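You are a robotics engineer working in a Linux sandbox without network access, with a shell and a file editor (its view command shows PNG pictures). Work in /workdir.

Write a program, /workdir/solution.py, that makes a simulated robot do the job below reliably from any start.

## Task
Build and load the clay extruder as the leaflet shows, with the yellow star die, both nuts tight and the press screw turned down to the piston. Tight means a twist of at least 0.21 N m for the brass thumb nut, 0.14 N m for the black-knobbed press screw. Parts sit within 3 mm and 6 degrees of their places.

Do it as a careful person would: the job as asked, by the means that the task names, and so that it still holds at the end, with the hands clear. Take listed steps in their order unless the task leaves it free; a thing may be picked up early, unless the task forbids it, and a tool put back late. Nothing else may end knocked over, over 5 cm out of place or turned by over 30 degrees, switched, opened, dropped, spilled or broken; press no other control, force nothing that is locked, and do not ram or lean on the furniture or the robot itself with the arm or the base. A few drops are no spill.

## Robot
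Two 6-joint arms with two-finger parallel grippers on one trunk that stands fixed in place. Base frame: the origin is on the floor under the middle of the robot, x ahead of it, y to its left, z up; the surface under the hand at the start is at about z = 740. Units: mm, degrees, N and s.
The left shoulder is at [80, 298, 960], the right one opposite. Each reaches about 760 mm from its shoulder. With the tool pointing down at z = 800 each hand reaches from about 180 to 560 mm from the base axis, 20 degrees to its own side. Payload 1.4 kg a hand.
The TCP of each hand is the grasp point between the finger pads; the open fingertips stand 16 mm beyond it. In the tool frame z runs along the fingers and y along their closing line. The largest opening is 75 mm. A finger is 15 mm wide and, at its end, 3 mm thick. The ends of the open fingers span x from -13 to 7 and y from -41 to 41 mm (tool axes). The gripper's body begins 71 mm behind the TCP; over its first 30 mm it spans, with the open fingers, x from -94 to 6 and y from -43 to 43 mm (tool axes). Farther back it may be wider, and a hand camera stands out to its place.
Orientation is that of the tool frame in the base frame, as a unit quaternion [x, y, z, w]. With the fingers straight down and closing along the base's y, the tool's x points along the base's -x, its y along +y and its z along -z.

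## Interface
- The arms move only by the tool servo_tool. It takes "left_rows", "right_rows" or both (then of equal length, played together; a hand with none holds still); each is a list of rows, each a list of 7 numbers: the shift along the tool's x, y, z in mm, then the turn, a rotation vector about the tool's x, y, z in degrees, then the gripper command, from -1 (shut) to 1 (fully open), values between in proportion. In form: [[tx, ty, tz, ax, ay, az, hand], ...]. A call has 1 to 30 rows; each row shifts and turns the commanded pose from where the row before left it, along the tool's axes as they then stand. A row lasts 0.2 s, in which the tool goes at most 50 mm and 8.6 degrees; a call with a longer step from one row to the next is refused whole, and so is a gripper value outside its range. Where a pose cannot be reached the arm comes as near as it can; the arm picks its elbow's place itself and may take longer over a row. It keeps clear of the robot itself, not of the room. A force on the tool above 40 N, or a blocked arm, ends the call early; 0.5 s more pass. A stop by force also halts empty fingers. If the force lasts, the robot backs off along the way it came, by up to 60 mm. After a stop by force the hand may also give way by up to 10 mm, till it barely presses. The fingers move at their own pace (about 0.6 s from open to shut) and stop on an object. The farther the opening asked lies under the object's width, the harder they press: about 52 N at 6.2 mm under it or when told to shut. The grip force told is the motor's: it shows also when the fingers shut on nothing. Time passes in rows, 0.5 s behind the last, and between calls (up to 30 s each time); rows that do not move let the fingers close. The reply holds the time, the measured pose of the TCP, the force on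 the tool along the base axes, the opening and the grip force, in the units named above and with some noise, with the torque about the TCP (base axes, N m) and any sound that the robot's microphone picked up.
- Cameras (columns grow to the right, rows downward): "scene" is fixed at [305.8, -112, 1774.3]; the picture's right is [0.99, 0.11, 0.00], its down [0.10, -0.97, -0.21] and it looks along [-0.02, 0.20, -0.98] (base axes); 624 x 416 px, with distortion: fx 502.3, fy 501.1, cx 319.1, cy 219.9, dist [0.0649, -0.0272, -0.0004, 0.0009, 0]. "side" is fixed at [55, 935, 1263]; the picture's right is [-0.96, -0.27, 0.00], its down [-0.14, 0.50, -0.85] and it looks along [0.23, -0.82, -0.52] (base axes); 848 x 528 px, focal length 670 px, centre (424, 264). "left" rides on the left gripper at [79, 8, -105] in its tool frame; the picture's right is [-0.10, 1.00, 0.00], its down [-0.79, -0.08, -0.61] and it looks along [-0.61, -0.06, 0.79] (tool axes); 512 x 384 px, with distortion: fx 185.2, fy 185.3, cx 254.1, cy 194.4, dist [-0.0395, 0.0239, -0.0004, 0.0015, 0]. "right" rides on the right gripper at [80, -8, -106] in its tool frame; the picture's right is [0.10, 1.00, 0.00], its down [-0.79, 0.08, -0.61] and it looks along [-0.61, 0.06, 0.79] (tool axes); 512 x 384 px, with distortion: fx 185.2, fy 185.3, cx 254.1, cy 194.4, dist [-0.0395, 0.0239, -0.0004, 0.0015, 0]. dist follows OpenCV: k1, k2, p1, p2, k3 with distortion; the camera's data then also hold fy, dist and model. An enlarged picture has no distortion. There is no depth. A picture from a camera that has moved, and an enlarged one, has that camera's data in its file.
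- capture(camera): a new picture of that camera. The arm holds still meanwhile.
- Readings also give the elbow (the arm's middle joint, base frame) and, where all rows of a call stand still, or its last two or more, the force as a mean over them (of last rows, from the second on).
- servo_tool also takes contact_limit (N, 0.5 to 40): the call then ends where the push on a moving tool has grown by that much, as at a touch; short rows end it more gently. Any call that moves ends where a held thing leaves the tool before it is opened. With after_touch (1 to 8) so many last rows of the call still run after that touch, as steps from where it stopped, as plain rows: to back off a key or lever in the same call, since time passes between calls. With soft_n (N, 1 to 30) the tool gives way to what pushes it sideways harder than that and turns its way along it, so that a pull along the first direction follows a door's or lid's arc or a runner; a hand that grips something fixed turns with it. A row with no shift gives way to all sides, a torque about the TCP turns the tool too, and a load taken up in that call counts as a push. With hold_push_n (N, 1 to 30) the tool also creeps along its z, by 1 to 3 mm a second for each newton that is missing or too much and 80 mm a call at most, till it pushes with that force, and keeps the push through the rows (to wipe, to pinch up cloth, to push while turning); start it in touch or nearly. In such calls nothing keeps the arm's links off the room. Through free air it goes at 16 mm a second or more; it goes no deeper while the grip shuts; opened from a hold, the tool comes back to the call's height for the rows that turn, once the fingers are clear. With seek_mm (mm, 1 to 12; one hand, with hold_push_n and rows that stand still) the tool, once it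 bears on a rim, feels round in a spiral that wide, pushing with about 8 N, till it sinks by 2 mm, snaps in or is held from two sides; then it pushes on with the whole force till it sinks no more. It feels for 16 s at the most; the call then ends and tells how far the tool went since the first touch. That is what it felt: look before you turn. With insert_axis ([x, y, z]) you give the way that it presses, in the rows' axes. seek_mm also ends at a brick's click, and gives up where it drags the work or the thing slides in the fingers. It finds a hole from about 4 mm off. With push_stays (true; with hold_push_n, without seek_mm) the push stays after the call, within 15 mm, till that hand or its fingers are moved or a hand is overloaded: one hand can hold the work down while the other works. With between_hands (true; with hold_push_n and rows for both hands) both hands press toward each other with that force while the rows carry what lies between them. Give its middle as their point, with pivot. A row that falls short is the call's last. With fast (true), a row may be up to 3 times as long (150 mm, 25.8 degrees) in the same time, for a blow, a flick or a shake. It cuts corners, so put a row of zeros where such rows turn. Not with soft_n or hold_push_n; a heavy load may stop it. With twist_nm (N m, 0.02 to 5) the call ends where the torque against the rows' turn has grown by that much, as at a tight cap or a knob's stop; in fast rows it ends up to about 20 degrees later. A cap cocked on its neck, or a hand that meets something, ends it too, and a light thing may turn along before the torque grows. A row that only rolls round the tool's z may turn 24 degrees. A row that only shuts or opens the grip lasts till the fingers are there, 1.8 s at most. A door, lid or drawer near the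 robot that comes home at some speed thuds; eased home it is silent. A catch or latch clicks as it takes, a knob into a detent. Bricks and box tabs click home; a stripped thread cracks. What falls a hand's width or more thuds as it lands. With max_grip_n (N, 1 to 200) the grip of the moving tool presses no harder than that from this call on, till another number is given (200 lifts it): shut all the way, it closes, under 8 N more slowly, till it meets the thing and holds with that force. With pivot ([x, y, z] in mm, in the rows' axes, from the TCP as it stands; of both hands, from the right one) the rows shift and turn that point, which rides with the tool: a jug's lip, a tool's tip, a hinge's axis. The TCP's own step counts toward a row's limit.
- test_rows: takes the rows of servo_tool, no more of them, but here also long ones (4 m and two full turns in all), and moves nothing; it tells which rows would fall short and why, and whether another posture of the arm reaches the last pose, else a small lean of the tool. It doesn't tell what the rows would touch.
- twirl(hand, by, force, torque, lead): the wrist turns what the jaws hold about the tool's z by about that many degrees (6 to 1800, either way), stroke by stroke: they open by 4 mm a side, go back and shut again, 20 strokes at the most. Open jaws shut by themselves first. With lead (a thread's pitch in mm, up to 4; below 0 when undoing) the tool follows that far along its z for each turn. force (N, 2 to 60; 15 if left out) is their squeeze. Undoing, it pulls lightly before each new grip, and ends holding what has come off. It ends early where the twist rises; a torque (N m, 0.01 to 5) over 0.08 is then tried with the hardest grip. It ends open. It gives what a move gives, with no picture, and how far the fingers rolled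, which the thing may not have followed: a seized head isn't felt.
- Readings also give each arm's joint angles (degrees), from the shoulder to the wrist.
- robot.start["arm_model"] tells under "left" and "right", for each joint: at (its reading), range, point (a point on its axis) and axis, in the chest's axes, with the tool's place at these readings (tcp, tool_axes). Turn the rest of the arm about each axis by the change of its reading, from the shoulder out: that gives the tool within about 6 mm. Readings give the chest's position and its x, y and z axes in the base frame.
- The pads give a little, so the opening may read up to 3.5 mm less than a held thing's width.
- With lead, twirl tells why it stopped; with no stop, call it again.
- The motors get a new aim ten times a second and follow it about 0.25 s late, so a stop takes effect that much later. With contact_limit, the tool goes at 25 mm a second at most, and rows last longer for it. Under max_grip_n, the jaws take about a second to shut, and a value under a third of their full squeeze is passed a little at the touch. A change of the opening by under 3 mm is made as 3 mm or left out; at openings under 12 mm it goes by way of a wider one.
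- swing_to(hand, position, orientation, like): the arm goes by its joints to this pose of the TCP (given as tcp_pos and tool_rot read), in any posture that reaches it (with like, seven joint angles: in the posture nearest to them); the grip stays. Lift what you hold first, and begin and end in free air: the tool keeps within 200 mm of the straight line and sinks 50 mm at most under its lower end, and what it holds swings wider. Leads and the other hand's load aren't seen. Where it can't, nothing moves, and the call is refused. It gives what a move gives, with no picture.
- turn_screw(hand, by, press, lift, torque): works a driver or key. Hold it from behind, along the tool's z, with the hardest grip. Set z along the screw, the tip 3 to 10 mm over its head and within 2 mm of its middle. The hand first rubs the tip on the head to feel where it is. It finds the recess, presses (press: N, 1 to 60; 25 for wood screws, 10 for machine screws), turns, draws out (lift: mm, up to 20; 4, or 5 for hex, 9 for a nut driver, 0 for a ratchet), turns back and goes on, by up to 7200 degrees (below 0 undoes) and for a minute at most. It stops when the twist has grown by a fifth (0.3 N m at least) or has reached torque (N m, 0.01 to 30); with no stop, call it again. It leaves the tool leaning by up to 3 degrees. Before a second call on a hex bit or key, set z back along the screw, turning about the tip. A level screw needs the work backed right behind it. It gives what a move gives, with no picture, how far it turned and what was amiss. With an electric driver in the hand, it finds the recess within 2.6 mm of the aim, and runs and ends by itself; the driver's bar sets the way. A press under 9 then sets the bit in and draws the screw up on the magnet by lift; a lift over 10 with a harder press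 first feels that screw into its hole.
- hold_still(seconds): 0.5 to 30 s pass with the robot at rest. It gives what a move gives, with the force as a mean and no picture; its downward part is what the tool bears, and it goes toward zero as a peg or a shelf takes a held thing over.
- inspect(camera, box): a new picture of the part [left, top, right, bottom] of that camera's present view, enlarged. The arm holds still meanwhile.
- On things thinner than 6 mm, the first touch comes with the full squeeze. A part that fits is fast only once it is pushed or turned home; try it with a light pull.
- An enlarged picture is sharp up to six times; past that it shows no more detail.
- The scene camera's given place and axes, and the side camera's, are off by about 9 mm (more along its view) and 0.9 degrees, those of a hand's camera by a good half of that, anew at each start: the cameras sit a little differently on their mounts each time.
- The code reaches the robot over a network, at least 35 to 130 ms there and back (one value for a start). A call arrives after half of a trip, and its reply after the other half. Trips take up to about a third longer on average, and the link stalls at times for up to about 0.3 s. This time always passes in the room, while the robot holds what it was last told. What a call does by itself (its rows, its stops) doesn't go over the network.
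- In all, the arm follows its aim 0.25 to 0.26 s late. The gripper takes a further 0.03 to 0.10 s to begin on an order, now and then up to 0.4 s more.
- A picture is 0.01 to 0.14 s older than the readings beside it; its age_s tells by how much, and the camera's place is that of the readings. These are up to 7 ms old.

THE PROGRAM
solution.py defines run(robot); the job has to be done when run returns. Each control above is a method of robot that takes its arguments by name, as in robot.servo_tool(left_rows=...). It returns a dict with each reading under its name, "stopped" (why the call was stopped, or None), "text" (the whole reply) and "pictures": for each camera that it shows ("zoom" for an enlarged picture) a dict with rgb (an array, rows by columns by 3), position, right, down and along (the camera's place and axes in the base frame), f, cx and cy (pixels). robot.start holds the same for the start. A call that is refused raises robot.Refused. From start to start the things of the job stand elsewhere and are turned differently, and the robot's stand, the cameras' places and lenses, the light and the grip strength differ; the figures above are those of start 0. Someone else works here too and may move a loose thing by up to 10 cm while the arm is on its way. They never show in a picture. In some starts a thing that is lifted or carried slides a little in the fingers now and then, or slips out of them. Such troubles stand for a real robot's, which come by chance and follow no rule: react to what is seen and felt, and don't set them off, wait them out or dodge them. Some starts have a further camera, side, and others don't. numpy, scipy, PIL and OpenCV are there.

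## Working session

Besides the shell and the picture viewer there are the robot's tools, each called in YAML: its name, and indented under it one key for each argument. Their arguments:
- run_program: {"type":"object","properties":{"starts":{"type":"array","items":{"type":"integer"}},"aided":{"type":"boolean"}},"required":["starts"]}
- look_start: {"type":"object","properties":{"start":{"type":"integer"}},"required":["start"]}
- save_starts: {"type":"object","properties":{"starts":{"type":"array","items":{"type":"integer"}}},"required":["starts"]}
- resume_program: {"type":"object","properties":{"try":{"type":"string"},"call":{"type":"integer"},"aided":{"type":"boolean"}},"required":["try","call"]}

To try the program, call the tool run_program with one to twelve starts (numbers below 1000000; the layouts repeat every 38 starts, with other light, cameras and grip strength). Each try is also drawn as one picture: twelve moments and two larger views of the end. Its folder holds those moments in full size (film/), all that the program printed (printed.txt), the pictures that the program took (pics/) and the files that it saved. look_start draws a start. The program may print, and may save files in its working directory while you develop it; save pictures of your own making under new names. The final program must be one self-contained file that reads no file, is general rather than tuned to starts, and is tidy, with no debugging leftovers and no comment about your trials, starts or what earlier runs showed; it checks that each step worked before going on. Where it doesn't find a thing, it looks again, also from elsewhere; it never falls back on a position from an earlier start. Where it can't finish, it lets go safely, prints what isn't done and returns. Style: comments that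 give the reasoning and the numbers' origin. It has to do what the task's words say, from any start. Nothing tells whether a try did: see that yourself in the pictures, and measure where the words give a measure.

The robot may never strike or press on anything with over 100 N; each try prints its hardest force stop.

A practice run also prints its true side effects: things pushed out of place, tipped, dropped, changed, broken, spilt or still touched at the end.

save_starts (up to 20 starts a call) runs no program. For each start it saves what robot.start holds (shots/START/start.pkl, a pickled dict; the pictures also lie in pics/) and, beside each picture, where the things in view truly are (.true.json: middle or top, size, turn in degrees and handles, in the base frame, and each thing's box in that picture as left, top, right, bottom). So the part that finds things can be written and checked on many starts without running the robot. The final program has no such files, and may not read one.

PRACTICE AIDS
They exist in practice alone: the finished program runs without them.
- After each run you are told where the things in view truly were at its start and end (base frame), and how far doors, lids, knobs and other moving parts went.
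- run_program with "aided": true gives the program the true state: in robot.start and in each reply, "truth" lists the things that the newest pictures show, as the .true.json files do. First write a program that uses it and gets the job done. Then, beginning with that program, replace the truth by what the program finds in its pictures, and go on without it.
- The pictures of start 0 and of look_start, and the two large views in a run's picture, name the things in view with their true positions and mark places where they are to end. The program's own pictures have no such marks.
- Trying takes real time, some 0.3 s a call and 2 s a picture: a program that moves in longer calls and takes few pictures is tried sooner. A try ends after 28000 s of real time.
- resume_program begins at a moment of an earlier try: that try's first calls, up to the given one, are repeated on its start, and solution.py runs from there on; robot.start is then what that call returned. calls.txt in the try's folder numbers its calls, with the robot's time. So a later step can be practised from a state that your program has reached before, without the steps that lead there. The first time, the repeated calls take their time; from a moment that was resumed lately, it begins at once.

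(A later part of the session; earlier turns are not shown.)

```bash
cd /workdir; cat src/50_parts.py src/60_plan.py
```

```text
# ------------------------------------------------------------------ the parts

class Kind:
    """A kind of part: its shape, which has its origin in the middle of its foot, and how to grip it.

    The fingers close along y, on one of the widths in holds. Their tips reach down to one of
    the heights given with it, which leave the part's lower end free for what it goes into.
    The part looks the same in so many turns about its axis as alike says. Side is its
    lean when tipped over, and spin how much a turn about its axis shows in a picture.
    """

    def __init__(self, name, shape, colour, weight, holds, ends=None, alike=24, two_ended=False,
                 squeeze=200, offsets=(0,), side=90, centre=None, spin=.1, pitch=0, turning_grip=0, tight=0):
        self.name, self.shape, self.colour, self.weight, self.squeeze = name, shape, colour, weight, squeeze
        self.width, self.round, self.two_ended = max(holds), alike == 24, two_ended
        self.turns, self.side, self.spin = np.array([Rz(360 / alike * k) for k in range(alike)]), Rx(side), spin
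        self.pitch, self.turning_grip, self.tight = pitch, turning_grip, tight
        self.head = shape.solids[0].middle      # the middle of its bulk
        self.centre = self.head if centre is None else np.array([0, 0, centre])     # of its mass
        pads = []
        for (width, tips), tilt, x in product(holds.items(), np.arange(-120, 121, 7.5), offsets):
            # A tilt lets a corner of the fingertips dip lower.
            corner = np.radians(min(abs(tilt), 45))
            dip = (FINGER_Z[-1] - PADS[2]) * np.cos(corner) + FINGER_FRONT * np.sin(corner)
            for rank, tip in enumerate(tips):
                at, cost = shift(x, 0, tip + dip) @ Ry(-tilt) @ DOWN, rank + abs(x) / (2 if self.round else 20)
                pads.append((at, width, cost))
                if not two_ended and abs(tilt) <= 60:       # for a part that lies upside down
                    pads.append((self.flipped(np.eye(4)) @ at if width == self.width else at @ DOWN, width, cost + 2))
        if ends:
            pads += [(shift(0, ends[1], self.head[2]) @ Rx(90) @ Rz(yaw), ends[0], 5) for yaw in (0, 180)]
        grips = []
        for at, width, cost in pads:
            tool, hand = at @ shift(z=-PADS[2]), hand_balls(round(width) + 6)
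            if ((shape.distance(apply(tool, hand[:, :3])) - hand[:, 3]).min() > 2.2
                    and shape.distance(apply(at, [(0, 0, 2)]))[0] < 1):
                grips.append((tool, width, cost))
        self.grips, self.widths, self.grip_costs = map(np.array, zip(*grips))

    @cached_property
    def lies(self):
        """Ways in which the part may lie, some 20 degrees apart."""
        yaws = [0] if self.round else range(0, 360 // len(self.turns), 20)
        flat = [np.eye(4)] if self.two_ended else [np.eye(4), Rx(180)]
        return ([Rz(yaw) @ T for T in flat for yaw in yaws]
                + [Rz(yaw) @ self.side for yaw in range(0, 180 if self.two_ended else 360, 22)])

    def lies_like(self, place):
        """The ways of lying that could be mistaken for this one from afar."""
        axes = pose(place[:3, :3])
        ways = [axes] if self.two_ended else [axes, axes @ Rx(180)]
        return ways + [T for T in self.lies if self.round and lean(T) % 180 < 1 and norm(T[2] - axes[2]) > .1]

    @cached_property
    def inside(self):
        """Points all through the part's bulk."""
        bulk = self.shape.solids[0]
        points = np.random.default_rng(0).uniform(bulk.low, bulk.high, (300, 3))
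        return points[np.all([bulk.distance(points) < -1, *(h.distance(points) > 1 for h in self.shape.holes)], 0)]

    @cached_property
    def disc(self):
        """Level offsets from the part's middle that stay on the part."""
        a = np.arange(24) * np.pi / 12
        return self.width * np.c_[np.cos(a), np.sin(a), 0 * a] * np.tile([.15, .3, .45], 8)[:, None]

    def flipped(self, place):
        """The place with the part's bulk turned end for end."""
        return place @ shift(z=2 * self.head[2]) @ Rx(180)

    def alike(self, place):
        """All poses that come to the same as this one. Those of a tipped round part begin with its y level."""
        ends = [T for T in (place, self.flipped(place)) if lean(T) < 135] if self.two_ended else [place]
        if self.round and 8 < lean(place) < 172:
            ends = [T @ Rz(np.degrees(np.arctan2(-T[2, 1], -T[2, 0]))) for T in ends]
        return np.vstack([T @ self.turns for T in ends])


# A colour is a list of ranges of the three numbers in Survey.colours, measured in all kinds of
# light. Glare bleaches brass and clay, the piston's top is glossy, and steel mirrors anything.
ANY = [((-9, -9, -9), (9, 9, 9))]
PALE, DULL = [((-.15, -.15, -.22), (.17, .15, 9))], [((-.15, -.15, -9), (.17, .15, .1))]
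BLACK = [((-.15, -.15, -9), (.25, .15, -.47))]
YELLOW, RED = [((-.12, -9, -.15), (.14, -.04, 9))], [((.12, -.18, -.5), (9, .15, 9))]
BRASS = [((-.1, -9, -9), (.45, -.45, 9)), ((-.1, -9, .17), (.15, .03, 9))]
TERRACOTTA = [((.28, -.55, -.7), (.8, -.12, 9)), ((.1, -.55, .14), (.8, -.12, 9))]

TILE = Kind("white tile", tile_shape(), PALE, 1, {50: (4.5,)}, alike=4, two_ended=True)
HOLDER = Kind("die holder", holder_shape(), PALE, 2.3, {58: (2.2,)}, alike=2, offsets=range(-48, 29, 4))
DIE = Kind("yellow star die", puck_shape(23, 13, 1, 1), YELLOW, .4, {46: (6.2,)}, (13, 14), two_ended=True)
BARREL = Kind("barrel", barrel_shape(), ANY, 1.5, {55: (35, 44)}, (60, 22))
SLUG = Kind("clay slug", puck_shape(19, 40, 2.4, 2.7), TERRACOTTA, 1, {38: (24,)}, (40, 4), two_ended=True, squeeze=15)
PISTON = Kind("piston", puck_shape(19.3, 24, 1.3, 1.4), DULL, .4, {38.6: (13.5,)}, (24, 4), two_ended=True)
SPACER = Kind("spacer", spacer_shape(), ANY, .9, {15.6: (48, 57)}, two_ended=True, offsets=(0, 3, -3))
YOKE = Kind("yoke", yoke_shape(), RED, 4, {36: (2,)}, alike=2, offsets=(0, -20, 20))
NUT = Kind("thumb nut", nut_shape(), BRASS, .7, {29: (5, 2, -1, 7.5)}, (10, 15), pitch=1.25, turning_grip=30, tight=.48)
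SCREW = Kind("press screw", screw_shape(), BLACK, .8, {44: (57, 54), 11: (32, 25)}, (14.3, 19.2), side=74, centre=42, spin=18,
             pitch=1.75, turning_grip=16, tight=.36)

# The leaflet's steps. The heights follow from the parts' sizes: where a part's foot
# meets what it goes into or onto, where it is let go, and where it ends.
# Some go into a part that has play of its own, which is then measured, too.
Step = namedtuple("Step", "kind spot entry release seat into", defaults=[None])
STEPS = (Step(TILE, shift(), 12, 10, 10),
         Step(HOLDER, Rz(90), ROD_TOP, 42, 42),
         Step(DIE, shift(), 54, 50, 50, HOLDER),
         Step(BARREL, shift(), 63, 54, 54, DIE),
         Step(SLUG, shift(), 114, 92.5, 63, BARREL),
         Step(PISTON, shift(), 114, 103, 103, BARREL),
         *(Step(SPACER, shift(y=y), ROD_TOP, 54, 54) for y in RODS),
         Step(YOKE, Rz(90), ROD_TOP, 128, 128),
         *(Step(NUT, shift(y=y), ROD_TOP, 145.3, 138) for y in RODS),
         Step(SCREW, shift(), 143, 137.6, 127, YOKE))
LAST_STEP = {step.kind: step for step in STEPS}


class Part(Thing):
    def __init__(self, kind, place, perched=False):
        super().__init__(kind.shape, place)
        self.kind, self.perched = kind, perched       # perched: lying on what is built


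def floor_under(points, stand):
    """The height of the table, the board or the stand's plate under each point."""
    floor = TABLE
    for box, at in ((BOARD, np.eye(4)), (STAND.solids[0], stand.place)):
        off = abs((points - apply(at, box.middle)) @ at[:3, :2]) - (box.high - box.low)[:2] / 2
        inside = -np.maximum(off[..., 0], off[..., 1])
        # A step counts in full from 2.5 mm inside, since a part may lean against its side.
        floor = floor + (box.high[2] - box.low[2]) * np.clip(inside / 2.5, 0, 1)
    return floor


def settled(kind, place, stand, slack=.1):
    """The place after the part has tipped about its centre of mass till it can sink no further.
    It stays as it is while that centre lies less than the slack beyond its support."""
    centre = apply(place, kind.centre)
    axes = place[:3, :3]
    tips = np.array([(0, 0, 0, x, y, 0) for x in (0, -1, 1) for y in (0, -1, 1)])
    for size in (4, 1, .25):
        for _ in range(12):
            tried = twist(size * tips)[:, :3, :3] @ axes
            skin = (kind.shape.skin[::2] - kind.centre) @ tried.transpose(0, 2, 1) + centre
            lifts = (floor_under(skin, stand) - skin[..., 2]).max(1)
            least = (lifts + slack * np.radians(size * norm(tips))).argmin()
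            axes = tried[least]
            if least == 0:
                break
    return pose(axes, centre - axes @ kind.centre + (0, 0, lifts[least]))


def uneven(kind, place, stand):
    """Whether a part that lies about there may reach across a step of the floor."""
    skin = apply(place, kind.shape.skin[::5])
    return np.ptp(floor_under(skin + np.array([(4, 4, 0), (-4, -4, 0)])[:, None], stand)) > 1


def evidence(found):
    """Chance alone puts a quarter of the edge points on a step. Few things lie upside down."""
    return (found.score - .25) * found.count * (.8 if lean(found.pose) > 135 else 1)


def grid(low, high, step):
    """Points on a level grid, at the height of low."""
    return np.array([(x, y, low[2]) for x, y in product(*(np.arange(low[i], high[i], step) for i in (0, 1)))])


def best(pairs, count):
    """The poses of highest merit among pairs of merit and pose."""
    return [place for _, place in sorted(pairs, key=lambda pair: -pair[0])[:count]]


def locate(sight, kind, spot, lies, stand, on_top=True, tries=200, keep=3):
    """Fits a part that is seen toward the spot, lying in one of the given ways.

    The spot is the middle of the part's bulk or, if on_top and the part lies flat, of its top.
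    """
    shape, eye, to_camera = kind.shape, sight.camera[:3, 3], inv(sight.camera)

    def lay(place, point, through):
        """Slides the point along its line of sight till the part rests."""
        height = through[2]
        for _ in range(3):
            aim = eye + (through - eye) * (eye[2] - height) / (eye[2] - through[2])
            place = settled(kind, shift(*aim - apply(place, point)) @ place, stand, 4.5 if lean(place) % 180 < 1 else .1)
            height = apply(place, point)[2]
        return place

    def doubt(place, along, yaw):
        tilt = 3 if lean(place) % 180 > 1 and uneven(kind, place, stand) else 1
        level = inv(place) @ shift(*apply(place, kind.head))
        cov = carried(spread(along, along, tilt / 3, tilt, tilt, yaw), level) + spread(.05, .05)
        if kind.round:
            cov[5], cov[:, 5], cov[5, 5] = 0, 0, kind.spin ** 2
        return cov

    def search(place, slack):
        cov = doubt(place, slack, 9)
        if kind is SPACER and on_top and lean(place) > 45:     # a lying tube's spot may be either end
            cov[2, 2] += 25 ** 2
        merit, found = sight.search(shape, to_camera @ place, cov, tries=tries)
        return merit, sight.camera @ found

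    tops = [(on_top and lean(T) % 180 < 1) * T[2, :3] * (shape.solids[0].high - kind.head)[2] for T in lies]
    places = best([search(lay(T, kind.head + top, spot), 4) for T, top in zip(lies, tops)], keep)
    # Near a step, a few mm decide whether the part lies level or tips over it.
    tipped = []
    for place in places:
        head, known = apply(place, kind.head), [place]
        for offset in ((6, 6, 0), (-6, -6, 0), (6, -6, 0), (-6, 6, 0)) if uneven(kind, place, stand) else ():
            other = settled(kind, shift(*offset) @ place, stand)
            if all(norm(other[:3, 2] - T[:3, 2]) > .12 for T in known):
                known.append(other)
                tipped.append(search(other, 5))
    fits = []
    for place in places + best(tipped, keep):
        guess = lay(place, kind.head, apply(place, kind.head))
        guess = guess if norm(guess[:3, 2] - place[:3, 2]) < .2 else place
        fits.append(sight.find(shape, guess, doubt(guess, 2, 5), wide=not on_top))
    return max(fits, key=evidence)


class Relief:
    """The height of the highest known thing over each square of the bench. Nothing stays on a rod's tip."""

    LOW, STEP = np.array([-300, -600]), 2

    def __init__(self, things):
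        cells = np.indices((330, 600)).reshape(2, -1).T
        sky = np.c_[self.LOW + self.STEP * cells, np.full(len(cells), 500)]
        heights = np.full(len(cells), TABLE, np.float32)
        for thing in (GROUND, *things):
            near = np.flatnonzero(norm((sky - thing.middle)[:, :2]) < thing.shape.reach)
            start, way = apply(inv(thing.place), sky[near]), 1e-9 - thing.place[2:3, :3]
            for solid in thing.shape.solids:
                a, b = solid.span(start, way)
                for hole in thing.shape.holes:
                    c, d = hole.span(start, way)
                    a = np.where((c < a + .1) & (d > a), d, a)
                hit = (a < b - .1) & (solid.high[0] - solid.low[0] > 9)
                heights[near[hit]] = np.maximum(heights[near[hit]], 500 - a[hit])
        self.heights = cv2.erode(heights.reshape(330, 600), np.ones((3, 3)))    # a part may lean against a side

    def under(self, points):
        cells = np.clip(np.round((points[..., :2] - self.LOW) / self.STEP).astype(int), 0, (329, 599))
        return self.heights[cells[..., 0], cells[..., 1]]

    def drop(self, kind, axes, spots):
        """The poses of a part that is lowered over each spot, without turning, till it touches."""
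        skin = (kind.shape.skin[::len(kind.shape.skin) // 70] - kind.head) @ axes.T
        places = np.tile(pose(axes, -axes @ kind.head), (len(spots), 1, 1))
        places[:, :2, 3] += spots[:, :2]
        places[:, 2, 3] += (self.under(spots[:, None] + skin) - skin[:, 2]).max(1)
        return places

    def bears(self, kind, place):
        """Whether the part would stay so, since no tip of 10 degrees lets it sink by much."""
        tips = [Rz(yaw) @ Rx(10) @ Rz(-yaw) @ place for yaw in range(0, 360, 45)]
        heights = [apply(self.drop(kind, T[:3, :3], apply(place, [kind.head]))[0], kind.centre)[2] for T in (place, *tips)]
        return min(heights) > heights[0] - 1.5


def rummage(sights, kind, spots, relief):
    """Fits a part that may lie over any of the spots, at any slant and on top of anything; best fit first.

    In one picture so free a search may take other things' edges for the part's. Pictures
    from several sides agree only on the part itself.
    """
    shape, random = kind.shape, np.random.default_rng(0)
    bare = [Sight(sight.views, sight.camera, sight.doubt, []) for sight in sights]
    spots = spots[np.argsort(norm(spots - spots.mean(0)))]

    def likeliest(sights, places, blur):
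        merit = sum(sight.rate(shape, places, blur) for sight in sights)
        return merit.max(), places[merit.argmax()]

    def rested(place):
        return relief.drop(kind, place[:3, :3], apply(place, [kind.head]))[0]

    def doubt(place, along, tilt):
        cov = carried(spread(along, along, .7, tilt, tilt, tilt), inv(place) @ shift(*apply(place, kind.head)))
        if kind.round:
            cov[5], cov[:, 5], cov[5, 5] = 0, 0, kind.spin ** 2
        return cov

    slanted = [twist((0, 0, 0, *random.normal(size=3) * 15)) @ T for T in kind.lies * (12 if kind.round else 40)]
    ways = [T[:3, :3] for T in kind.lies + slanted] + list(Rotation.random(200, 0).as_matrix())
    found = [likeliest(bare, relief.drop(kind, axes, spots), 2.5) for axes in ways]
    for count, along, tilt, blur in ((60, 2, 5, 2), (40, 1.5, 3.5, 1.3), (20, 1, 2, .8), (10, .5, 1, .5)):
        draws = np.vstack([np.zeros(6), random.normal(size=(400, 6))])
        found = [likeliest(sights, T @ twist(draws @ np.linalg.cholesky(doubt(T, along, tilt)).T), blur)
                 for T in (rested(T) if blur > 1 else T for T in best(found, count))]
    fits = []
    for place in best(found, 6):
        if len(sights) == 1:    # one picture tells the distance poorly
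            place = sights[0].find(shape, rested(place), doubt(place, 2, 2), wide=True).pose
        seen = [sight.find(shape, place, doubt(place, 1, 2)) for sight in sights]
        count = sum(fit.count for fit in seen)
        score = sum(fit.score * fit.count for fit in seen) / max(count, 1)
        # An unsteady pose is less likely, but the part may lean on a rod.
        fits.append(Fit(kind.flipped(place) if kind.two_ended and lean(place) > 90 else place, seen[0].cov,
                        score * (1 if relief.bears(kind, place) else .8), count / len(seen)))
    return sorted(fits, key=evidence, reverse=True)

# ------------------------------------------------------------------- planning

RIM, SHALLOW = 4.5, 4.5
STROKE = 120
HOVER = 45      # the hand waits this far above a grip, which leaves the fingertips above any part


def gap(arm, q, things, width=None, held=None, enough=30):
    """The room round the arm, and the thing in its hand (tool's frame), at these readings."""
    frames = arm.model.shoulder @ links(q + arm.model.zero)
    balls = arm_balls(frames, arm.width if width is None else width)
    if held:
        skin = apply(frames[6] @ held.place, held.shape.skin)
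        balls = np.vstack([balls, np.c_[skin, np.zeros(len(skin))]])
    return clearance(balls, things, enough)


def strain(q):
    """A cost for postures near the joints' ends, with a stretched elbow or a bent wrist."""
    cost = (np.maximum(15 - room(q), 0) / 6) ** 2 + (q[..., 4] / 45) ** 2 + (q[..., 5] / 120) ** 2
    return np.where(room(q) > 4, cost + (np.minimum(q[..., 2] + 30, 0) / 20) ** 2, np.inf)


class Site:
    """All ways in which one arm can hold a part at a place and lift it straight up by rise.

    Costs start as those of the posture alone; the slow test for room is added
    only for the grips that come into question.
    """

    def __init__(self, arm, kind, place, rise, things, play=7, slant=60, steepest=61, turns=0):
        """The fingers are open by play beyond the part's width. A tilt of the tool by slant costs 1; beyond
        61 degrees the hand's back strikes the table. The hand must also be free for so many turns of 15 degrees."""
        self.arm, self.kind, self.rise, self.things = arm, kind, rise, things
        self.widths, self.turns = kind.widths + play, np.arange(turns + 1)
        self.tools = kind.alike(place)[None] @ kind.grips[:, None]
        self.low, high = (arm.rough_joints(shift(z=z) @ self.tools) for z in (0, rise))
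        self.costs = np.mean([np.roll(strain(self.low) + strain(high), k, 1) for k in self.turns], 0) / 2
        tilts = np.degrees(np.arccos(np.clip(-self.tools[..., 2, 2], -1, 1)))
        self.costs += np.where(tilts < steepest, (tilts / slant) ** 2, np.inf)
        # A load makes a stretched arm trail by over 30 mm, at which the robot takes itself for blocked.
        self.costs += (kind.weight * (norm((place - arm.model.shoulder)[:2, 3]) / 1000) ** 2 / 1.1) ** 6
        for tool in arm.failures:       # a pose like one that has failed is tried only if the others are worse
            change = (self.tools - tool)[..., :3, :]
            self.costs += 4 * ((norm(norm(change[..., :3])) < .5) & (norm(change[..., 3]) < 25))
        self.tested = np.zeros(self.costs.shape, bool)

    def test(self, grip, k):
        low, width = self.low[grip, k], self.widths[grip]
        least = 10
        if gap(self.arm, low, [GROUND], width) < 1:
            least = 0
        for q in self.low[grip, k - self.turns[1:]]:
            least = min(least, gap(self.arm, q, self.things, width, enough=10))
        for share in np.linspace(0, 1, 2 + int(self.rise / 35)):
            if least > 1:
                q = self.arm.rough_joints(shift(z=share * self.rise) @ self.tools[grip, k])
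                least = min(least, gap(self.arm, q, self.things, width, enough=10))
        self.costs[grip, k] += ((10 - least) / 4) ** 2 if least > 1 else np.inf
        self.tested[grip, k] = True


Leg = namedtuple("Leg", "cost arm grip start end")


def best_leg(start, end, limit=np.inf):
    """The cheapest grip that serves at both sites, or None if none costs less than the limit."""
    while start.arm is end.arm:
        totals = start.kind.grip_costs + start.costs.min(1) + end.costs.min(1)
        grip = totals.argmin()
        if totals[grip] >= limit:
            return None
        ends = [(site, site.costs[grip].argmin()) for site in (start, end)]
        untested = [(site, k) for site, k in ends if not site.tested[grip, k]]
        if not untested:
            return Leg(totals[grip], start.arm, grip, *(site.tools[grip, k] for site, k in ends))
        untested[0][0].test(grip, untested[0][1])


def best_stroke(site, grips, steps):
    """The grip and first heading with which the arm most easily turns a part by steps of 15 degrees."""
    runs = (np.arange(24)[:, None] - np.arange(steps + 1)) % 24
    while True:
        totals = site.kind.grip_costs[grips, None] + 2 * site.costs[grips][:, runs].mean(-1)
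        row, first = np.unravel_index(totals.argmin(), totals.shape)
        if totals[row, first] == np.inf:
            return None
        untested = [k for k in runs[first] if not site.tested[grips[row], k]]
        if not untested:
            return totals[row, first], grips[row], 15 * first
        site.test(grips[row], untested[0])


class Poke:
    """Stands in for a kind of part at a site where the shut fingertips only push, slanted to any side."""

    grips = np.array([Ry(tilt) @ Rz(roll) @ DOWN @ shift(z=-FINGER_Z[-1])
                      for tilt in range(0, 61, 15) for roll in range(0, 360, 30)])
    widths, weight = np.zeros(len(grips)), 0
    alike = staticmethod(lambda place: place @ NUT.turns)


def best_push(sites):
    """The cost and the tool poses of the easiest attitude that serves at all the sites, or None."""
    while True:
        totals = sum(site.costs for site in sites) / len(sites)
        at = np.unravel_index(totals.argmin(), totals.shape)
        if totals[at] == np.inf:
            return None
        untested = [site for site in sites if not site.tested[at]]
        if not untested:
            return totals[at], [site.tools[at] for site in sites]
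        untested[0].test(*at)


def free_path(arm, goal, things, held=None, margin=20):
    """Waypoints to the goal that keep the margin, or near the ends what room the ends have."""
    ends = np.array([arm.q, goal])
    gaps = np.array([gap(arm, q, things, held=held) for q in ends])

    def clear(a, b):
        line = np.linspace(a, b, int(abs(b - a).max() / 1.5) + 2)
        for q in line[np.random.default_rng(0).permutation(len(line))]:
            needed = min(margin, (gaps - 2 + .7 * abs(q - ends).max(1)).min())
            if gap(arm, q, things, held=held, enough=margin) < needed:
                return False
        return True

    if clear(*ends):
        return [goal]
    # Leaning the upper arm back and raising the forearm takes the hand up and in.
    lifts = [size * np.array(way) for size in (0, 4, 8, 13, 20, 30, 45)
             for way in ((0, -1, 0, 1, 0, 0), (0, -1, 1, 0, 0, 0), (0, -.3, -.7, 1, 0, 0), (0, -1, 0, 0, 0, 0))][3:]
    lifts += list(np.random.default_rng(0).normal(size=(24, 6)) * (6, 15, 15, 15, 10, 10))
    vias = [[q + lift for lift in lifts if room(q + lift) > 1 and clear(q, q + lift)] for q in ends]
    pairs = [(a, b) for a in vias[0] for b in vias[1]]
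    for a, b in sorted(pairs, key=lambda pair: norm(pair - ends).sum()):
        if clear(a, b):
            return [a, b, goal]
    raise Setback("no free way was found")
```

```bash
cd /workdir; cat src/30_vision.py src/70_scene.py; cat dev/t_common.py dev/t_run.py; cat dev/ed.py
```

```text
# --------------------------------------------------------------- edge fitting

Fit = namedtuple("Fit", "pose cov score count")


class View:
    """One picture and its lens."""

    def __init__(self, picture):
        self.rgb = np.ascontiguousarray(np.asarray(picture["rgb"])[..., :3])
        self.size = np.array(self.rgb.shape[1::-1])
        self.f = float(picture["f"])
        self.centre = np.array([picture["cx"], picture["cy"]]) - .5   # pixel middles are whole here
        # The root evens out the contrast between dark and bright regions.
        self.tone = np.sqrt(cv2.GaussianBlur(self.rgb.astype(np.float32), (0, 0), .8) + 10)
        self.maps = {}

    def project(self, points):
        return points[..., :2] / np.maximum(points[..., 2:], 1) * self.f + self.centre

    def shows(self, pixels):
        inside = (pixels > 2) & (pixels < self.size - 3)
        return inside[..., 0] & inside[..., 1]

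    def sample(self, image, pixels):
        flat = pixels.reshape(len(pixels), -1, 2).astype(np.float32)
        values = cv2.remap(image, flat, None, cv2.INTER_LINEAR, borderMode=cv2.BORDER_REPLICATE)
        return values.reshape(*pixels.shape[:-1], -1)

    def edge_maps(self, blur):
        """For eight directions, how clear an edge runs near each pixel (0 to 1)."""
        if blur not in self.maps:
            image = cv2.GaussianBlur(self.tone, (0, 0), blur / 2)
            gx, gy = (cv2.Sobel(image, cv2.CV_32F, *d) / 4 for d in ((1, 0), (0, 1)))
            xx, xy, yy = (cv2.transform(g, np.ones((1, 3))) for g in (gx * gx, gx * gy, gy * gy))
            maps = []
            for a in np.arange(8) * np.pi / 4:
                excess = (xx - yy) * float(np.cos(a)) + xy * float(2 * np.sin(a))
                clear = np.maximum(excess, 0)
                clear /= clear + (xx + yy - excess) / 2 + 1 / blur
                maps.append(cv2.GaussianBlur(clear, (0, 0), blur * .7))
            self.maps[blur] = np.array(maps)
        return self.maps[blur]

    def rate(self, poses, edges, blur):
        """How well the edges meet those of the picture, for each of many poses."""
        axes = poses[:, :3, :3].transpose(0, 2, 1)
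        points = edges[:, :3] @ axes + poses[:, None, :3, 3]
        pixels = self.project(points)
        ways = self.project(points + .1 * edges[:, 3:6] @ axes) - pixels
        across = np.round(np.arctan2(ways[..., 0], -ways[..., 1]) * 8 / np.pi).astype(int) % 8
        at = np.clip(np.round(pixels).astype(int), 0, self.size - 1)
        values = np.where(self.shows(pixels), self.edge_maps(blur)[across, at[..., 1], at[..., 0]], .1)
        return values @ edges[:, 6] / edges[:, 6].sum()

    def steps(self, T, edges, reach):
        """The steps of colour across each edge point: their offsets (px), how clear
        they are, and how the point's own offset changes with a twist of T."""
        points, ways = apply(T, edges[:, :3]), edges[:, 3:6] @ T[:3, :3].T
        pixels = self.project(points)
        along = self.project(points + .1 * ways) - pixels
        along /= norm(along)[:, None] + 1e-12
        across = np.c_[-along[:, 1], along[:, 0]]
        offsets = np.arange(-reach - 1., reach + 2)
        grid = (pixels[:, None, None] + offsets[:, None, None] * across[:, None, None]
                + np.array([-1.5, 0, 1.5])[:, None] * along[:, None, None])
        colours = self.sample(self.tone, grid).mean(2)
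        slope = norm(colours[:, 2:] - colours[:, :-2])
        before, here, after = slope[:, :-2], slope[:, 1:-1], slope[:, 2:]
        peak = (here >= before) & (here > after)
        between = peak * (before - after) / np.minimum(2 * (before - 2 * here + after), -1e-6)
        depth = points[:, 2:]
        pull = self.f / depth * np.c_[across, -(across * points[:, :2] / depth).sum(1)] @ T[:3, :3]
        jacobian = np.c_[pull, np.radians(np.cross(edges[:, :3], pull))]
        return offsets[2:-2] + between, peak * here ** 2 / (here ** 2 + 1), jacobian


class Sight:
    """Pictures from one place of a camera, and the things that may stand in the way.

    Poses of shapes are in the camera's frame in visible, search and fit.
    """

    def __init__(self, views, camera, doubt, hiders):
        self.views, self.camera, self.doubt, self.hiders = views, camera, doubt, hiders

    def visible(self, shape, T, but=None):
        edges = shape.edges(inv(T)[:3, 3])
        points = apply(T, edges[:, :3])
        keep = (points[:, 2] > 20) & np.any([v.shows(v.project(points)) for v in self.views], 0)
        world = inv(self.camera)
        others = [(h.shape, world @ h.place) for h in self.hiders if h is not but]
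        for other, at in [(shape, T)] + others:
            rays = points[keep] / norm(points[keep])[:, None]
            if (norm(np.cross(rays, apply(at, other.middle))) < other.reach).any():
                local = inv(at)
                keep[keep] = ~other.hides(apply(local, points[keep]), local[:3, 3])
        return edges[keep]

    def rate(self, shape, places, blur):
        """How well the shape fits at each of many places (stand's frame), seen with a blur in mm."""
        view, poses = self.views[0], inv(self.camera) @ places
        edges = np.random.default_rng(0).permutation(self.visible(shape, poses[0]))[:70]
        if len(edges) < 8:
            return np.full(len(places), .1)
        return view.rate(poses, edges, int(np.clip(blur * view.f / poses[0, 2, 3], 2, 10)))

    def search(self, shape, guess, cov, but=None, tries=1500):
        """The merit and pose of the best of many random poses about the guess, narrowed down in rounds."""
        view, random = self.views[0], np.random.default_rng(0)
        edges = self.visible(shape, guess, but)
        edges = random.permutation(edges[view.shows(view.project(apply(guess, edges[:, :3])))])[:140]
        if len(edges) < 8:
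            return 0, guess
        root = np.linalg.cholesky(cov)
        draws = np.vstack([np.zeros(6), random.normal(size=(tries, 6))])
        for blur, scatter in ((5, .3), (3, .15), (2, .07), (2, 0)):
            merit = view.rate(guess @ twist(draws @ root.T), edges, blur) - .002 * norm(draws) ** 2
            best = draws[np.argsort(-merit)[:tries // 50]]
            draws = np.repeat(best, 25, 0)
            draws = np.vstack([best, draws + scatter * random.normal(size=draws.shape)])
        return merit.max(), guess @ twist(root @ best[0])

    def fit(self, shape, guess, cov, start=None, but=None, widths=(4, 2.5, 1.5, 1, 1)):
        """Draws the shape's edges onto the nearest steps of colour, ever more choosily.

        The score is the share of the edge points that end on a clear step.
        """
        T, prior = guess if start is None else start, np.linalg.inv(cov)
        for width in widths:
            edges = self.visible(shape, T, but)
            shown = [edges[v.shows(v.project(apply(T, edges[:, :3])))] for v in self.views]
            weight = np.vstack(shown)[:, 6]
            if len(weight) < 8:
                return Fit(guess, cov, 0, 0)
            found = [v.steps(T, e, int(3 * width + 2)) for v, e in zip(self.views, shown) if len(e)]
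            offsets, clear, jacobian = (np.vstack(part) for part in zip(*found))
            gone, step = untwist(inv(guess) @ T), np.zeros(6)
            for _ in range(4):
                miss = offsets - (jacobian @ step)[:, None]
                share = clear * np.exp(-.5 * (miss / width) ** 2)
                total = share.sum(1)
                trust = weight * total / (total + .25) / (2 * width) ** 2
                information = jacobian.T @ (jacobian * trust[:, None]) + prior
                pull = jacobian.T @ (trust * (share * miss).sum(1) / (total + 1e-9))
                step += np.linalg.solve(information, pull - prior @ (gone + step))
            T = T @ twist(step)
        return Fit(T, np.linalg.inv(information), weight @ share.max(1) / weight.sum(), weight.sum())

    def find(self, shape, guess, cov, but=None, wide=False):
        """Fits a shape in the stand's frame; cov is the doubt about the guess in its own axes.

        Blur makes a thing look some tenths of a mm too large or small, so that part
        of its seeming distance is taken for an illusion and removed again.
        """
        guess = inv(self.camera) @ guess
        cov = cov + carried(self.doubt, inv(guess))
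        ray = np.r_[shape.middle - inv(guess)[:3, 3], 0, 0, 0] * .35 / shape.reach
        loose = cov + np.outer(ray, ray)
        fits = [self.fit(shape, guess, loose, guess, but)]
        if wide:
            start = self.search(shape, guess, loose, but)[1]
            fits += [self.fit(shape, guess, loose, start, but, widths) for widths in ((4, 2.5, 1.5, 1), (1.5, 1, 1))]
        best = max(fits, key=lambda found: found.score)
        moved = cov @ np.linalg.solve(loose, untwist(inv(guess) @ best.pose))
        return best._replace(pose=self.camera @ guess @ twist(moved))

    def find_camera(self, wide=False):
        """Fits the bench, before anything is touched, and so tells where the camera truly is."""
        found = self.find(BENCH, np.eye(4), spread(.01, .001), wide=wide)
        camera = inv(found.pose) @ self.camera
        return found._replace(pose=camera, cov=carried(found.cov, inv(camera)))


def camera_place(picture):
    """Where the robot believes the camera to be, in its base frame."""
    axes = np.array([picture["right"], picture["down"], picture["along"]], float).T
    return pose(Rotation.from_matrix(axes).as_matrix(), picture["position"])


def zoom(robot, name, points=None, margin=1.15):
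    """A picture without distortion of these points (camera's frame), or of the whole view."""
    lens = robot.start["pictures"][name]
    size = np.array(np.shape(lens["rgb"])[1::-1])
    low, high = np.zeros(2), size
    if points is not None:
        pixels = points[:, :2] / np.maximum(points[:, 2:], 20) * lens["f"] + [lens["cx"], lens["cy"]]
        low, high = np.clip(pixels.min(0), 0, size), np.clip(pixels.max(0), 0, size)
        half = size / 2 * np.clip(margin * ((high - low) / size).max(), 1 / 6, 1)
        middle = np.clip((low + high) / 2, half, size - half)
        low, high = middle - half, middle + half
    box = [int(round(v)) for v in (*low, *high)]
    return View(robot.inspect(camera=name, box=box)["pictures"]["zoom"])


# ------------------------------------------------------------ the scene camera

FIXED_CAMERA = spread(9, .9)    # how far it is from its given place, by the task's figures


def top_view(view, camera, height, low, high, step):
    """The picture redrawn on a level plane; rows run along x and columns along y."""
    x, y = np.meshgrid(np.arange(low[0], high[0], step), np.arange(low[1], high[1], step), indexing="ij")
    pixels = view.project(apply(inv(camera), np.stack([x, y, 0 * x + height], -1)))
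    return view.sample(view.rgb, pixels), view.shows(pixels)


def board_fits(robot, name):
    """Ways to fit the bench to a fixed camera's picture: each a score and the stand's pose in the base frame."""
    view = zoom(robot, name)
    given = camera_place(robot.start["pictures"][name])
    height = 740 - TABLE    # the task gives the table's height
    image, shown = top_view(view, given, height, (100, -700), (900, 700), 4)
    hue, saturation, _ = cv2.split(cv2.cvtColor(image, cv2.COLOR_RGB2HSV))
    for least in (45, 25, 80):      # how strongly the wood is coloured depends on the light
        wood = ((hue > 6) & (hue < 23) & (saturation > least) & shown).astype(np.uint8)
        wood = cv2.morphologyEx(wood, cv2.MORPH_OPEN, np.ones((7, 7)))
        outlines = cv2.findContours(wood, cv2.RETR_EXTERNAL, cv2.CHAIN_APPROX_SIMPLE)[0]
        for outline in sorted(outlines, key=cv2.contourArea)[-1:]:
            corners = cv2.boxPoints(cv2.minAreaRect(outline))[:, ::-1] * 4 + (100, -700)
            across, along = sorted((corners[1] - corners[0], corners[2] - corners[1]), key=norm)
            middle = shift(*corners.mean(0), height) @ Rz(np.degrees(np.arctan2(*across[::-1])))
            unseen = BOARD.high[1] - norm(along) / 2    # either end may lie outside the picture
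            for y, flip in product((0, unseen, -unseen) if abs(unseen) > 8 else (0,), (0, 180)):
                stand = middle @ shift(y=y) @ Rz(flip) @ shift(-BOARD.middle[0])
                sight = Sight([view], inv(stand) @ given, FIXED_CAMERA, [])
                found = sight.find(BENCH, np.eye(4), spread(8, 12, 5, .1, .1, 1), wide=True)
                stand = stand @ found.pose
                # The whole bench has some 440 edge points; a few fit anywhere.
                yield found.score * min(found.count / 300, 1), shift(*stand[:2, 3], height) @ Rz(heading(stand))


def find_bench(robot):
    """The scene camera's pose and the robot's base frame, both in the stand's frame.

    A true fit scores about 0.7; with the board end for end, up to 0.6.
    """
    fits = []
    for name in ("scene", "side", "scene"):
        if name in robot.start["pictures"] and not any(score > .62 for score, _ in fits):
            fits += board_fits(robot, name)
    for stand in best(fits, 1):
        camera = inv(stand) @ camera_place(robot.start["pictures"]["scene"])
        found = Sight([zoom(robot, "scene")], camera, 2 * FIXED_CAMERA, []).find_camera(wide=True)
        say('SCENE', found.score, [round(float(score), 2) for score, _ in fits])
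        if found.score > .35:
            return found.pose, inv(stand)
    raise Setback("the stand is not in view")


def within(colours, ranges):
    return np.any([((colours > low) & (colours < high)).all(-1) for low, high in ranges], 0)


class Survey:
    """The bench as the scene camera shows it in enlarged tiles, joined into one top view."""

    LOW, HIGH, STEP, LEVEL = np.array([-225, -555]), np.array([320, 555]), 1.5, 8
    WOOD = (.19, -.27, 0)       # the board's colour in white light

    def __init__(self, views, camera, stand):
        self.views, self.camera, self.stand = views, camera, stand
        drawn = [top_view(v, camera, self.LEVEL, self.LOW, self.HIGH, self.STEP) for v in views]
        whole, self.shown = drawn[0]
        self.image, glare = whole.astype(np.float32), whole.max(2) > 250
        for tile, shown in drawn[1:]:       # each tile has its own exposure
            if shown.any():
                self.image[shown] = tile[shown] * np.median((whole[shown, 1] + 1.) / (tile[shown, 1] + 1.))
                glare[shown] = tile[shown].max(1) > 250
        cells = np.indices(self.shown.shape).transpose(1, 2, 0)
        self.points = np.dstack([self.LOW + self.STEP * cells, np.full(self.shown.shape, self.LEVEL)])
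        self.board = ((self.points > BOARD.low) & (self.points < BOARD.high))[..., :2].all(-1)
        # A colour is the logarithms of red over green, of blue over green and of the brightness.
        logs = np.log(self.image + 8)
        colours = np.dstack([logs[..., ::2] - logs[..., 1:2], logs.max(2)])
        self.colours = colours - np.median(colours[self.board & self.shown], 0) + self.WOOD
        self.colours[glare, 2] = 1
        self.spots = self.find_rings() + self.find_darkest()

    def mask(self, colour):
        return within(self.colours, colour) & self.shown

    def blobs(self, mask, least):
        """The outlines of those patches of the mask that are at least so long."""
        mask = cv2.morphologyEx(mask.astype(np.uint8), cv2.MORPH_OPEN, np.ones((3, 3)))
        outlines = cv2.findContours(mask, cv2.RETR_EXTERNAL, cv2.CHAIN_APPROX_NONE)[0]
        return [self.points[o[:, 0, 1], o[:, 0, 0]] for o in sorted(outlines, key=cv2.contourArea, reverse=True)
                if min(cv2.minAreaRect(o)[1]) * self.STEP > 20 and max(cv2.minAreaRect(o)[1]) * self.STEP > least]

    def find_rings(self):
        """Places that are ringed by an outline of a part's size."""
        tone = np.sqrt(cv2.GaussianBlur(self.image, (0, 0), .7) + 10)
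        gx, gy = (cv2.Sobel(tone, cv2.CV_32F, *d) / 4 for d in ((1, 0), (0, 1)))
        share = self.shown / ((gx * gx + gy * gy).sum(2) + .6)
        even, odd = (gx * gx - gy * gy).sum(2) * share, 2 * (gx * gy).sum(2) * share
        v, u = np.mgrid[-26:27, -26:27]
        angle, ringed = 2 * np.arctan2(v, u), 0
        for radius in (8, 14, 19, 25):
            ring = np.exp(-.5 * ((np.hypot(u, v) * self.STEP - radius) / 3) ** 2)
            ring /= ring.sum()
            ringed = np.maximum(ringed, cv2.filter2D(even, -1, ring * np.cos(angle))
                                + cv2.filter2D(odd, -1, ring * np.sin(angle)))
        peaks = (ringed == cv2.dilate(ringed, np.ones((15, 15)))) & (ringed > .24) & self.shown
        return list(self.points[peaks])

    def find_darkest(self):
        """The middles of the darkest patches that are as wide as the knob's edge."""
        dark = np.where(self.mask(DULL), -self.colours[..., 2], 0).astype(np.float32)
        dark = cv2.GaussianBlur(cv2.morphologyEx(dark, cv2.MORPH_OPEN, np.ones((6, 6))), (0, 0), 4)
        dark -= .5 * cv2.GaussianBlur(dark, (0, 0), 16)
        peaks = (dark == cv2.dilate(dark, np.ones((21, 21)))) & (dark > .2) & self.mask(BLACK)
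        return list(self.points[peaks][np.argsort(-dark[peaks])[:8]])

    def along_sight(self, points, height):
        eye = self.camera[:3, 3]
        return eye + (points - eye) * (eye[2] - height) / (eye[2] - points[..., 2:])

    def claim(self, thing, lowest=TABLE, margin=1):
        """Drops the spots that a known thing accounts for."""
        heights = np.arange(lowest, apply(thing.place, thing.shape.corners)[:, 2].max() + 3, 3)[:, None]
        self.spots = [s for s in self.spots if thing.distance(self.along_sight(s, heights)).min() > margin]

    def share(self, colour, points):
        """How many of the points show that colour."""
        cells = np.round((self.along_sight(points, self.LEVEL)[:, :2] - self.LOW) / self.STEP).astype(int)
        return within(self.colours[tuple(np.clip(cells, 0, np.array(self.shown.shape) - 1).T)], colour).mean()

    def sight(self, spot, hiders=()):
        seen = apply(inv(self.camera), spot)
        view = min(self.views[1:], key=lambda v: (abs(v.project(seen) - v.size / 2) - v.size / 2).max() / v.f)
        return Sight([view], self.camera, spread(.1, .02), hiders)

    def find_part(self, kind, spots, lies, hiders, others):
        """The likeliest fit of a part that lies in one of these ways, or None."""
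        fits = []
        for spot in spots:
            if self.share(kind.colour, spot + kind.disc) > .2:
                found = locate(self.sight(spot, hiders), kind, spot, lies, self.stand)
                inside = apply(found.pose, kind.inside)
                if self.share(kind.colour, inside) > .4 and all((t.distance(inside) < 0).mean() < .1 for t in others):
                    fits.append(found)
        return max(fits, key=evidence, default=None)

    def find_parts(self, kinds, hiders):
        """Most parts stand upright and are found at once; the rest are sought in any position."""
        parts, left, all_spots = [], sorted(kinds, key=lambda kind: -kind.shape.reach), self.spots
        for upright, anywhere, enough in ((True, False, .55), (True, True, .6), (False, False, .33)):
            for kind in [k for k in left if k is not SCREW or not upright]:
                lies = [T for T in kind.lies if lean(T) < 1 or not upright]
                spots = all_spots if anywhere else self.spots
                found = self.find_part(kind, spots, lies, hiders, hiders + parts)
                if found and found.score > enough:
                    parts.append(Part(kind, found.pose))
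                    self.claim(parts[-1])
                    left.remove(kind)
        return parts

    def find_clutter(self):
        """The leaflet, the dies of other colours, and a box round each heap of cloth."""
        clutter = []
        for points in self.blobs(self.mask([((-9, -9, -9), (9, -.16, 9))]) & ~self.board, 80):
            half, middle = np.ptp(points, axis=0)[:2] / 2, (points.min(0) + points.max(0))[:2] / 2
            clutter.append(Thing(Shape(Box(*half + 8, TABLE, 120)).rectangle(*half / 2, 0), shift(*middle)))
        for points in self.blobs(self.mask([((-9, -9, -.5), (-.17, 0, 9)), ((-9, .09, -.5), (-.07, 9, 9))]), 35):
            clutter.append(Thing(DIE.shape, shift(*points.mean(0)[:2])))
        for points in self.blobs(self.mask([((-.2, -.2, -.1), (.2, .2, 9))]) & ~self.board, 250)[:1]:
            foot = points[points[:, 0] < points[:, 0].min() + 80]
            guess = shift(foot[:, 0].min() + 20, foot[:, 1].min() / 2 + foot[:, 1].max() / 2, TABLE) @ LEAFLET_LEAN
            sight = Sight(self.views[:1], self.camera, spread(.1, .02), [])
            cov = carried(spread(15, 20, .5, .1, .5, 6), inv(LEAFLET_LEAN))
            clutter.append(Thing(LEAFLET, sight.find(LEAFLET, guess, cov, wide=True).pose))
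        return clutter

# ======================================================= dev helpers
SEEN = set()
import re, pickle, time, os, sys, json, traceback
cv2.setNumThreads(1)
np.set_printoptions(precision=2, suppress=True, linewidth=200)
class Counted:
    def __init__(s, robot, n=0): s.r = robot; s.start = robot.start; s.n = n; s.t = 0; s.last = robot.start; s.Refused = robot.Refused; s.truth = robot.start.get('truth')
    def __getattr__(s, k):
        f = getattr(s.r, k)
        def g(**a):
            out = f(**a); s.n += 1; s.t = out.get('time_s', s.t); s.last = out; s.truth = out.get('truth', s.truth)
            if 'sound' in out['text'].lower() or 'hear' in out['text'].lower(): say('SOUND', [l for l in out['text'].split('\n') if 'sound' in l.lower() or 'hear' in l.lower()])
            for l in out['text'].split('\n'):
                key = re.sub(r'[-\d., ]+', '', l)
                if key not in SEEN and s.n > 20 and ':' not in l[:22] or re.search('short|reach|limit|posture', l): say('   TEXT', l[:200])
                SEEN.add(key)
            return out
        return g
ROB = [None]; T0 = time.time()
LOG = open('log.txt', 'w') if os.path.basename(os.getcwd())[:1].isdigit() else sys.stdout
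def say(*a):
    r = ROB[0]
    print(f'[{r.n} {r.t:.0f}s {time.time() - T0:.0f}r]' if r else '', *[round(float(x), 2) if isinstance(x, float) else x for x in a], file=LOG, flush=True)
NFIT = [0]
_find = Sight.find
def overlay(sight, shape, T, but, text, guess=None):
    ims = []
    for v in sight.views:
        im = v.rgb[..., ::-1].copy()
        for X, col in ((guess, (255, 0, 255)), (T, (0, 255, 0))):
            if X is None: continue
            C = inv(sight.camera) @ X
            for u in v.project(apply(C, sight.visible(shape, C, but)[::1 if X is T else 3, :3])):
                if abs(u).max() < 5000: cv2.circle(im, tuple(np.round(u * 8).astype(int)), 7, col, -1, cv2.LINE_AA, 3)
        ims.append(im)
    im = np.hstack(ims[-2:]); cv2.putText(im, text, (4, 18), 0, .6, (0, 255, 255), 2)
    return im
SAVEFITS = [True]
def find_dbg(self, shape, guess, cov, but=None, wide=False):
    f = _find(self, shape, guess, cov, but, wide)
    if ROB[0] and SAVEFITS[0]:
        os.makedirs('fits', exist_ok=True); NFIT[0] += 1
        name = 'bench' if shape is BENCH else 'stand' if shape is STAND else next((k.name.split()[-1] for k in globals().values() if isinstance(k, Kind) and k.shape is shape), 'other')
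        cv2.imwrite(f'fits/{ROB[0].n:04d}_{NFIT[0]}_{name}.jpg', overlay(self, shape, f.pose, but, f'{ROB[0].n} {name} {f.score:.2f} n{f.count}', guess))
        if name not in ('bench',): pickle.dump(dict(n=ROB[0].n, nv=len(self.views), camera=self.camera, doubt=self.doubt, guess=guess, cov=cov, hid=[(h.shape.solids and [(type(s).__name__, vars(s)) for s in h.shape.solids], h.place) for h in self.hiders if h is not but], fit=tuple(f), name=name, views=[(cv2.imencode('.png', v.rgb)[1], v.f, v.centre) for v in self.views[-1:]]), open(f'fits/{ROB[0].n:04d}_{NFIT[0]}_{name}.pkl', 'wb'))
    return f
Sight.find = find_dbg
_learn = Calibration.learn
def learn_dbg(self, q, trail, camera, information):
    if ROB[0]: say('  cam miss', untwist(inv(self.camera(q, trail)[0] @ inv(self.mount)) @ camera @ inv(self.mount)))
    _learn(self, q, trail, camera, information)
Calibration.learn = learn_dbg
class Pk(pickle.Pickler):
    def persistent_id(s, o):
        if isinstance(o, Counted): return 'robot'
        if isinstance(o, (Kind, Shape, Thing)):
            for k, v in globals().items():
                if v is o: return k
                if isinstance(v, (Kind, Thing)) and v.shape is o: return k + '.shape'
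        if isinstance(o, type) and globals().get(o.__name__) is o: return o.__name__
class Upk(pickle.Unpickler):
    def persistent_load(s, k): return ROB[0] if k == 'robot' else eval(k)
def checkpoint(job, tag):
    with open(f'ck_{ROB[0].n}.pkl', 'wb') as f: Pk(f).dump((job, ROB[0].n, ROB[0].start))
    say('CHECKPOINT', tag)
def restore(robot):
    """resume: dev/resume.txt names the checkpoint file"""
    ROB[0] = Counted(robot)
    if robot.start.get('time_s', 1) == 0: return None
    job, n, start = Upk(open(open('/workdir/dev/resume.txt').read().strip(), 'rb')).load()
    ROB[0].n = n; ROB[0].start = start
    return job

def dump(L):
    """saves the sights of a seek, with the truth, for offline tests"""
    job = L['self']; ss = [dict(views=[(cv2.imencode('.png', v.rgb)[1], v.f, v.centre) for v in s.views], camera=s.camera, doubt=s.doubt, hiders=s.hiders) for s in L['sights']]
    with open(f'seek_{ROB[0].n}.pkl', 'wb') as f: Pk(f).dump((dict(job=job, sights=ss, spots=L['spots'], kind=L['kind'], fits=[tuple(f) for f in L['fits']], truth=ROB[0].truth), ROB[0].n, None))
    return ''
NAMES = {'tile': TILE, 'holder': HOLDER, 'star': DIE, 'barrel': BARREL, 'slug': SLUG, 'piston': PISTON, 'spacer': SPACER, 'yoke': YOKE, 'nut': NUT, 'screw': SCREW}
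_Survey = Survey.__init__
def sv_init(self, views, camera, stand):
    if ROB[0]: pickle.dump(dict(views=[(cv2.imencode('.png', v.rgb)[1], v.f, v.centre) for v in views], camera=camera, stand=stand.place), open(f'sv_{ROB[0].n}.pkl', 'wb'))
    _Survey(self, views, camera, stand)
Survey.__init__ = sv_init
_locate = locate
def locate(sight, kind, spot, lies, stand, on_top=True, **k):
    if on_top:
        keep, SAVEFITS[0] = SAVEFITS[0], False
        try: return _locate(sight, kind, spot, lies, stand, on_top, **k)
        finally: SAVEFITS[0] = keep
    return _locate(sight, kind, spot, lies, stand, on_top, **k)
_carry = Job.carry_out
LAST = 12
def carry(self, number, step):
    if number <= getattr(self, 'done', 0): return True
    if number > LAST: return False
    ok = _carry(self, number, step)
    if ok: self.done = number; checkpoint(self, step.kind.name)
    return ok
Job.carry_out = carry
_run = run
def run(robot):
    job = restore(robot); robot = ROB[0]
    if job is not None:
        Job.__new__ = lambda cls, *a: job; Job.__init__ = lambda s, r: None; Job.prepare = lambda s: None
    try: _run(robot)
    except Exception: say(traceback.format_exc()); print('CRASH')
    say('END')
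def sub(f,a,b,n=1):
    s=open(f).read(); assert a in s,(f,a); open(f,'w').write(s.replace(a,b,n))
def between(f,a,b,new):
    s=open(f).read(); i=s.index(a); j=s.index(b,i) if b else len(s); open(f,'w').write(s[:i]+new+s[j:])
import os; os.chdir('/workdir/src')
```

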